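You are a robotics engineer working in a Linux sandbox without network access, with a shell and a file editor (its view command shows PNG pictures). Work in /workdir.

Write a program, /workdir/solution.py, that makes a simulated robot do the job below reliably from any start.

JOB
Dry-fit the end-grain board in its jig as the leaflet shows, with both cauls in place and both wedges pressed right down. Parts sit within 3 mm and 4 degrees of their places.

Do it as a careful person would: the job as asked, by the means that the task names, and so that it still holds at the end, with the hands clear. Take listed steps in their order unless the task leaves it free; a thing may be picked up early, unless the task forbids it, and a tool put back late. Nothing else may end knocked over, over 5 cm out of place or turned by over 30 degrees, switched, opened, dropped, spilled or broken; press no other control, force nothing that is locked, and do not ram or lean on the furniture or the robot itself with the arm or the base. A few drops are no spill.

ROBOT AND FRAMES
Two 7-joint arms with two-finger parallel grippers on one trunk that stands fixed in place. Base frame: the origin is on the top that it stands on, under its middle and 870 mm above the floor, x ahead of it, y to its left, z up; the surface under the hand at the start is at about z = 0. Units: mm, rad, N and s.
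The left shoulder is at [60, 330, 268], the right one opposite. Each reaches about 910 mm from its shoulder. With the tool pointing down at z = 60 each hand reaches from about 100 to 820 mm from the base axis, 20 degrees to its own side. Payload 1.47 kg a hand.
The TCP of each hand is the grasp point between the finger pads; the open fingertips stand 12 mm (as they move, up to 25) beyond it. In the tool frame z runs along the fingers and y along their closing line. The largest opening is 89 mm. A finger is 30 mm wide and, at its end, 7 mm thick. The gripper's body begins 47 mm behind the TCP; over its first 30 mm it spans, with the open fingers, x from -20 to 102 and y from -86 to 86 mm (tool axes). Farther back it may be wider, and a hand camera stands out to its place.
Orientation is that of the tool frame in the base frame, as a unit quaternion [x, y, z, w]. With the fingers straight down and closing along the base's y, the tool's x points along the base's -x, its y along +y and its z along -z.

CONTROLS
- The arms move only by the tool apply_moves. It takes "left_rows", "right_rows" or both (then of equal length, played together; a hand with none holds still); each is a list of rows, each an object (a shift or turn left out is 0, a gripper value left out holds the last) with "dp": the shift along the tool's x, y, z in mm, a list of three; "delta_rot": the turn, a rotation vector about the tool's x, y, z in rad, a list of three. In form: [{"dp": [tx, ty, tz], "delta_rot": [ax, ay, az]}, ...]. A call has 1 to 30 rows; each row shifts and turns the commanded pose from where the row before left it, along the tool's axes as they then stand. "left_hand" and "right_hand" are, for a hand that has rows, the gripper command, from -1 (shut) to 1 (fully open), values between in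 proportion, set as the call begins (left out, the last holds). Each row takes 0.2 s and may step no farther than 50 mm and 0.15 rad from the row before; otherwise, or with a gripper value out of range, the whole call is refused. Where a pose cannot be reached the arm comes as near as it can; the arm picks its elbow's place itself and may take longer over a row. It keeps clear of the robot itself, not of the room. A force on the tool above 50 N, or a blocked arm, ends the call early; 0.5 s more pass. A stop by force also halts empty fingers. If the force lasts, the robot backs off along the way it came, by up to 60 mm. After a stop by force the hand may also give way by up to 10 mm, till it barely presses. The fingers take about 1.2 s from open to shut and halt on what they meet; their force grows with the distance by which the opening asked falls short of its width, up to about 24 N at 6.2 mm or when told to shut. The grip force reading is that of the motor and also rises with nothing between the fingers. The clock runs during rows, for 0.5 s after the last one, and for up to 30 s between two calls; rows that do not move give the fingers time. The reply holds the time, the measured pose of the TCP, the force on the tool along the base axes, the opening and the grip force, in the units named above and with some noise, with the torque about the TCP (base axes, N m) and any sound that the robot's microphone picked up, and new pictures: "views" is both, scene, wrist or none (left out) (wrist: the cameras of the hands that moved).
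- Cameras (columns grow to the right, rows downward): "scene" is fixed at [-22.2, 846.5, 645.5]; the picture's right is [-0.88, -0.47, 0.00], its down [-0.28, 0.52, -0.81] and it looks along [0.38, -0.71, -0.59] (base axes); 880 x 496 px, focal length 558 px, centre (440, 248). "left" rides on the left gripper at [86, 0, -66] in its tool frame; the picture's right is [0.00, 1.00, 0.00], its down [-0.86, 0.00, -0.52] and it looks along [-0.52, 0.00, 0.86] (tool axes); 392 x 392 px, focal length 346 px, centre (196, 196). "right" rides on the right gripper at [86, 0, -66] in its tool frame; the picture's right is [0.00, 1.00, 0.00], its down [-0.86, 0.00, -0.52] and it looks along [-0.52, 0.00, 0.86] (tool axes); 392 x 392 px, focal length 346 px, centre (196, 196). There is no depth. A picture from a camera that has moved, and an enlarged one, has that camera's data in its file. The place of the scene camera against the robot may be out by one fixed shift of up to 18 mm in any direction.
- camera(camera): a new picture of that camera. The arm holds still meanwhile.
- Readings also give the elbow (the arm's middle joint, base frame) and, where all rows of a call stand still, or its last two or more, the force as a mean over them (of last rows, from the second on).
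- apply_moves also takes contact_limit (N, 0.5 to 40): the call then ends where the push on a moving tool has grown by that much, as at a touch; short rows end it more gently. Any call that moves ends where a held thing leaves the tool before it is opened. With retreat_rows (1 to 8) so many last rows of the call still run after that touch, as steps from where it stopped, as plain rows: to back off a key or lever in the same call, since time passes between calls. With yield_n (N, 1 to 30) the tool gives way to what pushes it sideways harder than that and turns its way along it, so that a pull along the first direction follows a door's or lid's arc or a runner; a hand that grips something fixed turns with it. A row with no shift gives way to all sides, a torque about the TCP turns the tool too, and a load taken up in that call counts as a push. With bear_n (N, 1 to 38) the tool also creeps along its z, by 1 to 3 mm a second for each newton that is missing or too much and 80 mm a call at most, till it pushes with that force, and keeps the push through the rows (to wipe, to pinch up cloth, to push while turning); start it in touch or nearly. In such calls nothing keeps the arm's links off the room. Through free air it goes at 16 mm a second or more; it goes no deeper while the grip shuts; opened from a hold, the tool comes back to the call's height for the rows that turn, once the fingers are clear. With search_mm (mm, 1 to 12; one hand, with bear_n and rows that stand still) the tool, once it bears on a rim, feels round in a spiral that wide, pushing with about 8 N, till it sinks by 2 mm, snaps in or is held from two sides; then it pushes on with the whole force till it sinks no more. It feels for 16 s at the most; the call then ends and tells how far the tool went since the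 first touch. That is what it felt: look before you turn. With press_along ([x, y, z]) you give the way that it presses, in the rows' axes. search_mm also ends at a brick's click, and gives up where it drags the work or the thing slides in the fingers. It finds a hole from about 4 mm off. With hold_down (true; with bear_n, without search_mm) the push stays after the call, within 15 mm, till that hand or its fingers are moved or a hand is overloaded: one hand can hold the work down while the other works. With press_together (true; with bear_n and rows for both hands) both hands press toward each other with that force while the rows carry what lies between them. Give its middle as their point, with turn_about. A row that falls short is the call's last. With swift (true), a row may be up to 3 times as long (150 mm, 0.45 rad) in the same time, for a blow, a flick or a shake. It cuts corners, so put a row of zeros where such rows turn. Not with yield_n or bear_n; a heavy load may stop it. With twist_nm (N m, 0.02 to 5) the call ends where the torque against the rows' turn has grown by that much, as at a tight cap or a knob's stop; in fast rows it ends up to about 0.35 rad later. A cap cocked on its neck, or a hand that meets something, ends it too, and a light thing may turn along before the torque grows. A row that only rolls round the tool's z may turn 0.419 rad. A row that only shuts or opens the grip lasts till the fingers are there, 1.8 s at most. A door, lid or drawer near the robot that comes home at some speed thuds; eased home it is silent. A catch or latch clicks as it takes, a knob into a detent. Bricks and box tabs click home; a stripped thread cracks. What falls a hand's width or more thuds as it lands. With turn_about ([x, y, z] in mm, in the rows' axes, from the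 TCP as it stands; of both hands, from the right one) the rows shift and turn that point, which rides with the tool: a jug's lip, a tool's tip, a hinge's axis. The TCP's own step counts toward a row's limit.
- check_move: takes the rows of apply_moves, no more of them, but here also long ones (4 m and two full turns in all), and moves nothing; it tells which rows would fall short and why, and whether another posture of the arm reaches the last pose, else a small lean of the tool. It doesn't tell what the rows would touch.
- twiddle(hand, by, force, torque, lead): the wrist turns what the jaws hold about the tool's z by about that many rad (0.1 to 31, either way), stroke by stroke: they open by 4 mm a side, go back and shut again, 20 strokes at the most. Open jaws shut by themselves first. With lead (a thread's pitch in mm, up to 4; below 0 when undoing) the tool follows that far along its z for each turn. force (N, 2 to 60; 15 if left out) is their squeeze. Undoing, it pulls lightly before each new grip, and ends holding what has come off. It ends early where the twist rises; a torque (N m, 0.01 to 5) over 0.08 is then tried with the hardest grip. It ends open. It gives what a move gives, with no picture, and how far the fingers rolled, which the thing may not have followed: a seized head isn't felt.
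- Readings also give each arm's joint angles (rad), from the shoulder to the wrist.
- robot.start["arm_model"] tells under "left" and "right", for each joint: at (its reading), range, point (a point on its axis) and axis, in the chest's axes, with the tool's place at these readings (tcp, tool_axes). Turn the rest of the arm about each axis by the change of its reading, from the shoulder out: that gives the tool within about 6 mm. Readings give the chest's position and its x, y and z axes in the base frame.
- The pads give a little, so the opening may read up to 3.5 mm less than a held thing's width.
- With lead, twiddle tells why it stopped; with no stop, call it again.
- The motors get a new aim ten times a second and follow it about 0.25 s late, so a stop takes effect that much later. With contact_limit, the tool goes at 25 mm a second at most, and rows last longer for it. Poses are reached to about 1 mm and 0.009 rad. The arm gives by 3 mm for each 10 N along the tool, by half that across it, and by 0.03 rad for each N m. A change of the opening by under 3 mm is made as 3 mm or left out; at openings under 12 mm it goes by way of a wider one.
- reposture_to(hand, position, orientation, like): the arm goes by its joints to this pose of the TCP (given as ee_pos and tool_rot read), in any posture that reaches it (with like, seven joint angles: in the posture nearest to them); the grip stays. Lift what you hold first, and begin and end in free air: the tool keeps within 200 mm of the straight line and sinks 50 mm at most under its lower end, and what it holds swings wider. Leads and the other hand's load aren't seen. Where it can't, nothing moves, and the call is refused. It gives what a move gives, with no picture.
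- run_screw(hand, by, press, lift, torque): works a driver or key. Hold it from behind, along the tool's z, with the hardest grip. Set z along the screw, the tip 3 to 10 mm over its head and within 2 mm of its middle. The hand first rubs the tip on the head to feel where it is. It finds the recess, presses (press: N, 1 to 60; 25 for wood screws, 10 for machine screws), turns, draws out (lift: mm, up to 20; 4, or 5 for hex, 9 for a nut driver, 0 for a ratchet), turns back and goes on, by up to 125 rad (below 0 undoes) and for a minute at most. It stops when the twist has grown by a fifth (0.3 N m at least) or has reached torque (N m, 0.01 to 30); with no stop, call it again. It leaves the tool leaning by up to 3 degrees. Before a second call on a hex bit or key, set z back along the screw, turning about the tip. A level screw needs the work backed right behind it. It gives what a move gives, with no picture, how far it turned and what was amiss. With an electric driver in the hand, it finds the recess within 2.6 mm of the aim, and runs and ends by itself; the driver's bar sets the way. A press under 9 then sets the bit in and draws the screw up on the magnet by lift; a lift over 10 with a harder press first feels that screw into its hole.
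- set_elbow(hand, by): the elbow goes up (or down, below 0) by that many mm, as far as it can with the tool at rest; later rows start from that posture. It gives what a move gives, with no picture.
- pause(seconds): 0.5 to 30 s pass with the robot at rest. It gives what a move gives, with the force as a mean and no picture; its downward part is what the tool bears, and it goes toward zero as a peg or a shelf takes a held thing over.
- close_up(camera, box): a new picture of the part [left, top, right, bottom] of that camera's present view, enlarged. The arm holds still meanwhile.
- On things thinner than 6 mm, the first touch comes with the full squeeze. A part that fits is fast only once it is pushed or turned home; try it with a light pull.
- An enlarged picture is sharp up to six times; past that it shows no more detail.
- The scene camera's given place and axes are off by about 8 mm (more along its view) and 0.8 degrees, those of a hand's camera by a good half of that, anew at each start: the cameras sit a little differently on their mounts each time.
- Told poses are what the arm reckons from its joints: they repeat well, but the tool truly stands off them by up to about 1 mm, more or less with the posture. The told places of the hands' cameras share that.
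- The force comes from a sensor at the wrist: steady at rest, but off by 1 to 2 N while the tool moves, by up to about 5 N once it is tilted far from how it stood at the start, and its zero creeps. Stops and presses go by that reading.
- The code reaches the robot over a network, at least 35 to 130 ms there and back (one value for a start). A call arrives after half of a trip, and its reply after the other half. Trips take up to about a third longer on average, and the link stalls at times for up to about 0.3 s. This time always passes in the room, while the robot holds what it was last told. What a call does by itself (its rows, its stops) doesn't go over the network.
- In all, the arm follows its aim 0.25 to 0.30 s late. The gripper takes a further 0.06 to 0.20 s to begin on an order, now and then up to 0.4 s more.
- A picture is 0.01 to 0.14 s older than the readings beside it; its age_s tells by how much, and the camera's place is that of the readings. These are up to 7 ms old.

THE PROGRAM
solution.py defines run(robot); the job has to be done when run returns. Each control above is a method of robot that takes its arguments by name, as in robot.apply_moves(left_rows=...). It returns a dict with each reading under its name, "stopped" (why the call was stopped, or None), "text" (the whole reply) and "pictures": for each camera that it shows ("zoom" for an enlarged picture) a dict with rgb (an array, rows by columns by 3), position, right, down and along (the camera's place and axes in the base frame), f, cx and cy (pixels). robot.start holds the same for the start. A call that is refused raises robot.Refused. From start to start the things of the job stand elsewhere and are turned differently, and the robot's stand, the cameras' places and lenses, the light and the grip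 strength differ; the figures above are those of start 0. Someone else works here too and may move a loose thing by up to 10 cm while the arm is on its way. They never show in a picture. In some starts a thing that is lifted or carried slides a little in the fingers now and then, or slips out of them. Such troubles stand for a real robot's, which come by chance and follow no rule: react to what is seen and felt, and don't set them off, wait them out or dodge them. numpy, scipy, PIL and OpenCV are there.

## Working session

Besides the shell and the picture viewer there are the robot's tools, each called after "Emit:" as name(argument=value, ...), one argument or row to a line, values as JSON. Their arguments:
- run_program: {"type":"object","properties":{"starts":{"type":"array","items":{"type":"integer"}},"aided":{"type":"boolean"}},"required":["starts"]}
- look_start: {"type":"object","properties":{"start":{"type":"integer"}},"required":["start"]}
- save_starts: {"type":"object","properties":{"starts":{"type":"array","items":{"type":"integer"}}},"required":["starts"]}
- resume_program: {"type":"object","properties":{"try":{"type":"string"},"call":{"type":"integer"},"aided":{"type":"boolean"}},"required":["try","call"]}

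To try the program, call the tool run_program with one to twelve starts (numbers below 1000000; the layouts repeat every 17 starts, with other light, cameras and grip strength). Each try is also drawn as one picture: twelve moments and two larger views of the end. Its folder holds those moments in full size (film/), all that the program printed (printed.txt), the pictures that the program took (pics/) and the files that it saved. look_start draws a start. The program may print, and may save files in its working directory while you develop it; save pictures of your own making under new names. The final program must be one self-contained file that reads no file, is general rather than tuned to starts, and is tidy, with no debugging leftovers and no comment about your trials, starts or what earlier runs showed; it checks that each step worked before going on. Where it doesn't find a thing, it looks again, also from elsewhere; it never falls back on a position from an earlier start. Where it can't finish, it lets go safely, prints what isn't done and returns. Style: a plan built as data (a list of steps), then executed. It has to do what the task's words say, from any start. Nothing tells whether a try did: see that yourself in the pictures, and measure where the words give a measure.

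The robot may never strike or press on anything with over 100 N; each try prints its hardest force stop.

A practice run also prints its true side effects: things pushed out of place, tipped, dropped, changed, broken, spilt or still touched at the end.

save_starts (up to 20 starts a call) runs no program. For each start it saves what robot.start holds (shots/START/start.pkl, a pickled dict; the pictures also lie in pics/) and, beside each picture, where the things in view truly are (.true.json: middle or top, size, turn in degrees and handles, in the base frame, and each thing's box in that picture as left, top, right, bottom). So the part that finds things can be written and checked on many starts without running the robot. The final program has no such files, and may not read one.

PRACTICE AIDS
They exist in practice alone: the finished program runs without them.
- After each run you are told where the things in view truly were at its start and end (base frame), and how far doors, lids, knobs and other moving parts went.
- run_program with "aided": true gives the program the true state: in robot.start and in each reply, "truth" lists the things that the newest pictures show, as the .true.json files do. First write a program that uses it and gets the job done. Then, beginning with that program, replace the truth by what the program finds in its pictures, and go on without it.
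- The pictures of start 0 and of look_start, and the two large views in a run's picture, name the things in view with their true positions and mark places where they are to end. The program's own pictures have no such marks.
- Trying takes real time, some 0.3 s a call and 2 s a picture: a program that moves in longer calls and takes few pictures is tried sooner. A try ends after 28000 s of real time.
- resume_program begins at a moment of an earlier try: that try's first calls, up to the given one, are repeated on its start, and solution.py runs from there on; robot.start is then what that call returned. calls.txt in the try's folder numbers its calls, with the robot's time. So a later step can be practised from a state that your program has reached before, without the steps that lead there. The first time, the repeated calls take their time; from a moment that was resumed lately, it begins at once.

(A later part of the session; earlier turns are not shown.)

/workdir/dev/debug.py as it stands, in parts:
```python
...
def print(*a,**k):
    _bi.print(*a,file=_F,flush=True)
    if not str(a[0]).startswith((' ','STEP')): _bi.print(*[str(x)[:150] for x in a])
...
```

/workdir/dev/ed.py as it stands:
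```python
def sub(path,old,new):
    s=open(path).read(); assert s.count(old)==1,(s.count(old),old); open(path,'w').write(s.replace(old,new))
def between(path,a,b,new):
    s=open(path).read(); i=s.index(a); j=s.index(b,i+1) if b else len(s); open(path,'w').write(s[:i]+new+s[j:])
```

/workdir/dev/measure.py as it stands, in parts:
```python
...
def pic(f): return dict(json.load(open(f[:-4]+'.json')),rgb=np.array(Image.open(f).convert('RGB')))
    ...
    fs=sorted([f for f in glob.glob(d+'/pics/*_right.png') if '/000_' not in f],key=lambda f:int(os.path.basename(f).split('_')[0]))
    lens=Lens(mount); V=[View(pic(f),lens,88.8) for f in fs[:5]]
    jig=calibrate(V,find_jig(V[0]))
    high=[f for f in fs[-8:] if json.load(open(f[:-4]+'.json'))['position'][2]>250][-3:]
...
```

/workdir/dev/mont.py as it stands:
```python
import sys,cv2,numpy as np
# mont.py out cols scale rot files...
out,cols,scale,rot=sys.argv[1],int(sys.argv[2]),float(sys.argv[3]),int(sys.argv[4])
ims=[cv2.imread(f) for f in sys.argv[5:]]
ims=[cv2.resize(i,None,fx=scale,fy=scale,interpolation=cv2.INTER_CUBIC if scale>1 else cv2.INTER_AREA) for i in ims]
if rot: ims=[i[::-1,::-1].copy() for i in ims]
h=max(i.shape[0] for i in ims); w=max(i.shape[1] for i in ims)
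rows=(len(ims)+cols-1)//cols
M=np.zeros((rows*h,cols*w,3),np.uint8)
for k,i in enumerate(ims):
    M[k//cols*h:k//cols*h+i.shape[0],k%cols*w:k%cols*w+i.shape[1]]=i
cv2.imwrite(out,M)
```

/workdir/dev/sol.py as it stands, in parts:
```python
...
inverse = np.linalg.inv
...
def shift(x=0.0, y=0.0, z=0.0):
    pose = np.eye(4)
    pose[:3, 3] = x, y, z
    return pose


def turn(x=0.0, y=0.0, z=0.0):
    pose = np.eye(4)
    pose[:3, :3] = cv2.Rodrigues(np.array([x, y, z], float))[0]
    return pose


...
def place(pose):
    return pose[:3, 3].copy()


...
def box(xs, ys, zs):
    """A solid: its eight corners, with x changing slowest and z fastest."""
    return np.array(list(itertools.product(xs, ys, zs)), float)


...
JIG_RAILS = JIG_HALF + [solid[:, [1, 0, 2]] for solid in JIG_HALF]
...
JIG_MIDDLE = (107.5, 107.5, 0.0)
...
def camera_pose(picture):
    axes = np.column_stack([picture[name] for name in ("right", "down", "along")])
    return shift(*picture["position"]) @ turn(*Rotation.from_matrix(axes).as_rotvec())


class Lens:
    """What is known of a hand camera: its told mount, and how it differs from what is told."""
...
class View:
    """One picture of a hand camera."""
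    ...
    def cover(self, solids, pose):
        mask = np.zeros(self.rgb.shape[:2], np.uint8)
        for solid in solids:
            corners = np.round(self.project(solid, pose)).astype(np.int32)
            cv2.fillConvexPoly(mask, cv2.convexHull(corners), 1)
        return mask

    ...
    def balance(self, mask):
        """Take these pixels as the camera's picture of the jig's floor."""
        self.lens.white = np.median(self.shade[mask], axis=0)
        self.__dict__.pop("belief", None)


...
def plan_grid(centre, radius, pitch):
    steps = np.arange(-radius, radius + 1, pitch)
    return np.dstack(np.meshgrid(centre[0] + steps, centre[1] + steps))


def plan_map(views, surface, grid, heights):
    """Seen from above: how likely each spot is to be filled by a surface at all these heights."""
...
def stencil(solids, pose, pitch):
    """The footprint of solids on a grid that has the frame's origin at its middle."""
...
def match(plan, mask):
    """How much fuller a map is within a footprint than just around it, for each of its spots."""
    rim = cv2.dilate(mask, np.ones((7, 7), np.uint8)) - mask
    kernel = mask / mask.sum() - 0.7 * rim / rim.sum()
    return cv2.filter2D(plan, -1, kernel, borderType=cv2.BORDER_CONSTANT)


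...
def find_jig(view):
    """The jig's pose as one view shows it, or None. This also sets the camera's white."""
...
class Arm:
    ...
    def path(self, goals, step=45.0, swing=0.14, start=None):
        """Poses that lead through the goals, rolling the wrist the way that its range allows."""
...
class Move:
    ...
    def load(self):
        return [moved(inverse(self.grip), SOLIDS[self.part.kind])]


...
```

```bash
cd /workdir && export OMP_NUM_THREADS=1 OPENBLAS_NUM_THREADS=1; python3 - <<'E'
import sys; sys.path.insert(0,'dev')
from ed import *
sub('dev/measure.py',"    lens=Lens(mount); V=[View(pic(f),lens,88.8) for f in fs[:5]]\n","""    lens=Lens(mount); k=next(i for i,f in enumerate(fs) if find_jig(View(pic(f),lens,88.8)) is not None)
    if k: print(n,'jig first found in picture',k)
    V=[View(pic(f),lens,88.8) for f in fs[k:k+5]]
""")
E
python3 dev/measure.py 024 | tail -3; ls runs/024_start34015/pics/*.png | head -24 | xargs -n1 basename | tr '\n' ' '; python3 dev/mont.py /tmp/j.png 4 0.7 0 $(ls runs/024_start34015/pics/*_right.png | grep -v /000_ | head -4)
```

```text
34015 jig first found in picture 1
34015 purp -1.8,-1.6,+0.0 0.2d | caul -0.3,-0.2,+0.0 0.4d | caul -0.6,-0.5,+0.0 0.1d | wedg -1.0,+0.3,+0.0 0.4d | wedg -0.0,-0.9,-0.0 0.3d
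51002 purp -1.0,-1.3,+0.0 0.2d | caul +0.3,-0.1,+0.0 0.4d | caul -0.5,+0.5,+0.0 0.1d | wedg +0.2,+0.6,-0.3 0.7d | wedg +0.4,-0.2,+0.4 0.8d
000_left.png 000_right.png 000_scene.png 006_right.png 010_right.png 013_right.png 017_right.png 019_right.png 022_right.png 026_right.png 030_right.png 033_right.png 037_left.png 040_left.png 043_left.png 045_left.png 048_left.png 052_left.png 056_left.png 060_left.png 066_left.png 075_left.png 097_left.png 103_left.png 
```

View /tmp/j.png

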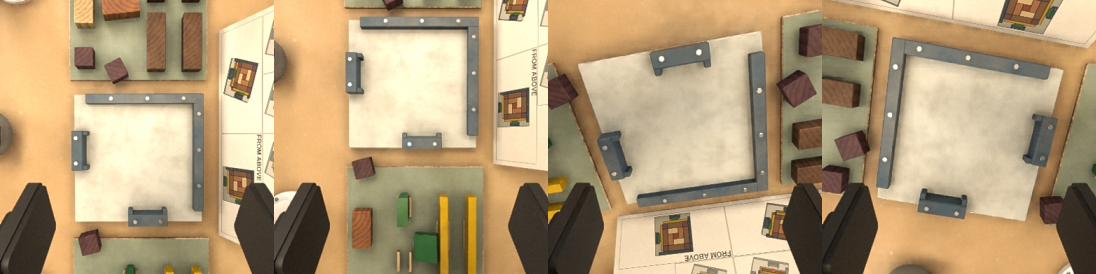

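View /tmp/end.png

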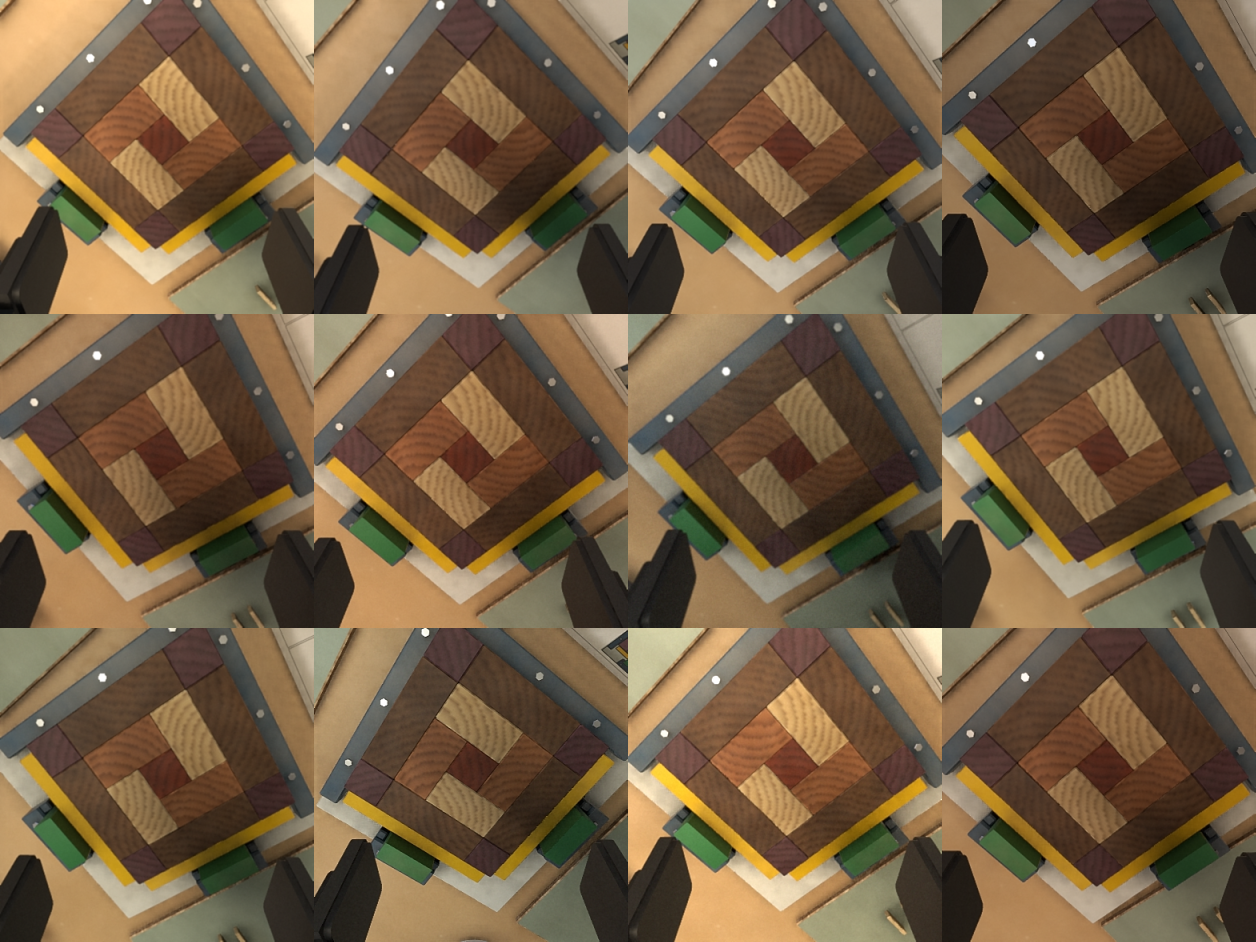

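```bash
cd /workdir; cat > dev/t26.py <<'E'
import sys,glob,json,os; sys.path.insert(0,'dev')
from sol import *
from PIL import Image
cv2.setNumThreads(1)
np.set_printoptions(suppress=True,linewidth=200,precision=2)
YS={0:158,1:8,2:58,3:8,4:58,5:8,6:58,7:108,8:-42,9:158,10:58,11:108,12:158,13:158,14:-42,15:58,16:108}
def pic(f): return dict(json.load(open(f[:-4]+'.json')),rgb=np.array(Image.open(f).convert('RGB')))
mount=camera_pose(dict(position=[86,0,-66],right=[0,1,0],down=[-.856,0,-.517],along=[-.517,0,.856]))
def firsts():
    seen=set()
    for d in sorted(glob.glob('runs/01[4-9]_*')+glob.glob('runs/02*_*')):
        try: n=int(d.split('start')[1])
        except ValueError: continue
        if n in seen: continue
        seen.add(n)
        for cam in ('right','left'):
            fs=sorted([f for f in glob.glob(d+f'/pics/*_{cam}.png') if '/000_' not in f],key=lambda f:int(os.path.basename(f).split('_')[0]))
            if fs: yield n,cam,fs[0],shift(417,YS[n%17],20)@turn(z=math.pi)
if __name__=='__main__':
    out=[]
    for n,cam,f,jig in firsts():
        v=View(pic(f),Lens(mount),88.8); rg,gb,l=cv2.split(v.shade)
        pale=(np.abs(rg)<.14)&(np.abs(gb)<.25)&(l>np.median(l)); v.balance(pale&(l>=np.median(l[pale])))
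        plan=plan_map([v],'rail',plan_grid(place(v.told),300,3),[34])
        s=max(match(plan,stencil(JIG_RAILS,turn(z=y)@inverse(shift(*JIG_MIDDLE)),3)).max() for y in (3.12,3.18))
        fl=np.median(v.shade[v.cover([box((20,190),(20,190),(0,0))],jig)>0],axis=0)
        ra=np.median(v.shade[v.cover([box((-13,-7),(0,200),(14,14)),box((0,200),(-13,-7),(14,14))],jig)>0],axis=0)
        out.append((round(float(s),2),n,cam,v.lens.white,fl,ra-v.lens.white))
    out.sort(key=lambda o:o[0]); print(len(out),np.percentile([o[0] for o in out],[0,2,5,10,50]))
    for o in out[:6]+[out[len(out)//2]]: print(*o)
    F=np.array([o[4] for o in out]); print('floor',F.min(0),F.max(0))
E
export OMP_NUM_THREADS=1 OPENBLAS_NUM_THREADS=1; python3 dev/t26.py
```

```text
194 [0.37 0.55 0.6  0.63 0.71]
0.37 34015 right [0.01 0.16 5.49] [0.04 0.16 5.47] [ 0.01 -0.08 -0.7 ]
0.49 14 left [0.02 0.09 5.11] [0.01 0.09 5.1 ] [-0.07 -0.1  -0.71]
0.51 17 left [0.06 0.16 5.13] [0.06 0.15 5.08] [-0.05 -0.08 -0.75]
0.55 19 left [0.11 0.18 5.12] [0.11 0.18 5.07] [-0.07 -0.09 -0.72]
0.55 35 right [0.12 0.18 5.2 ] [0.12 0.18 5.13] [-0.04 -0.07 -0.69]
0.57 19 right [0.09 0.16 5.05] [0.09 0.16 5.04] [-0.07 -0.09 -0.65]
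0.71 69 right [0.08 0.14 5.29] [0.07 0.13 5.23] [-0.06 -0.09 -0.63]
floor [-0.02  0.04  4.81] [0.12 0.18 5.47]
```

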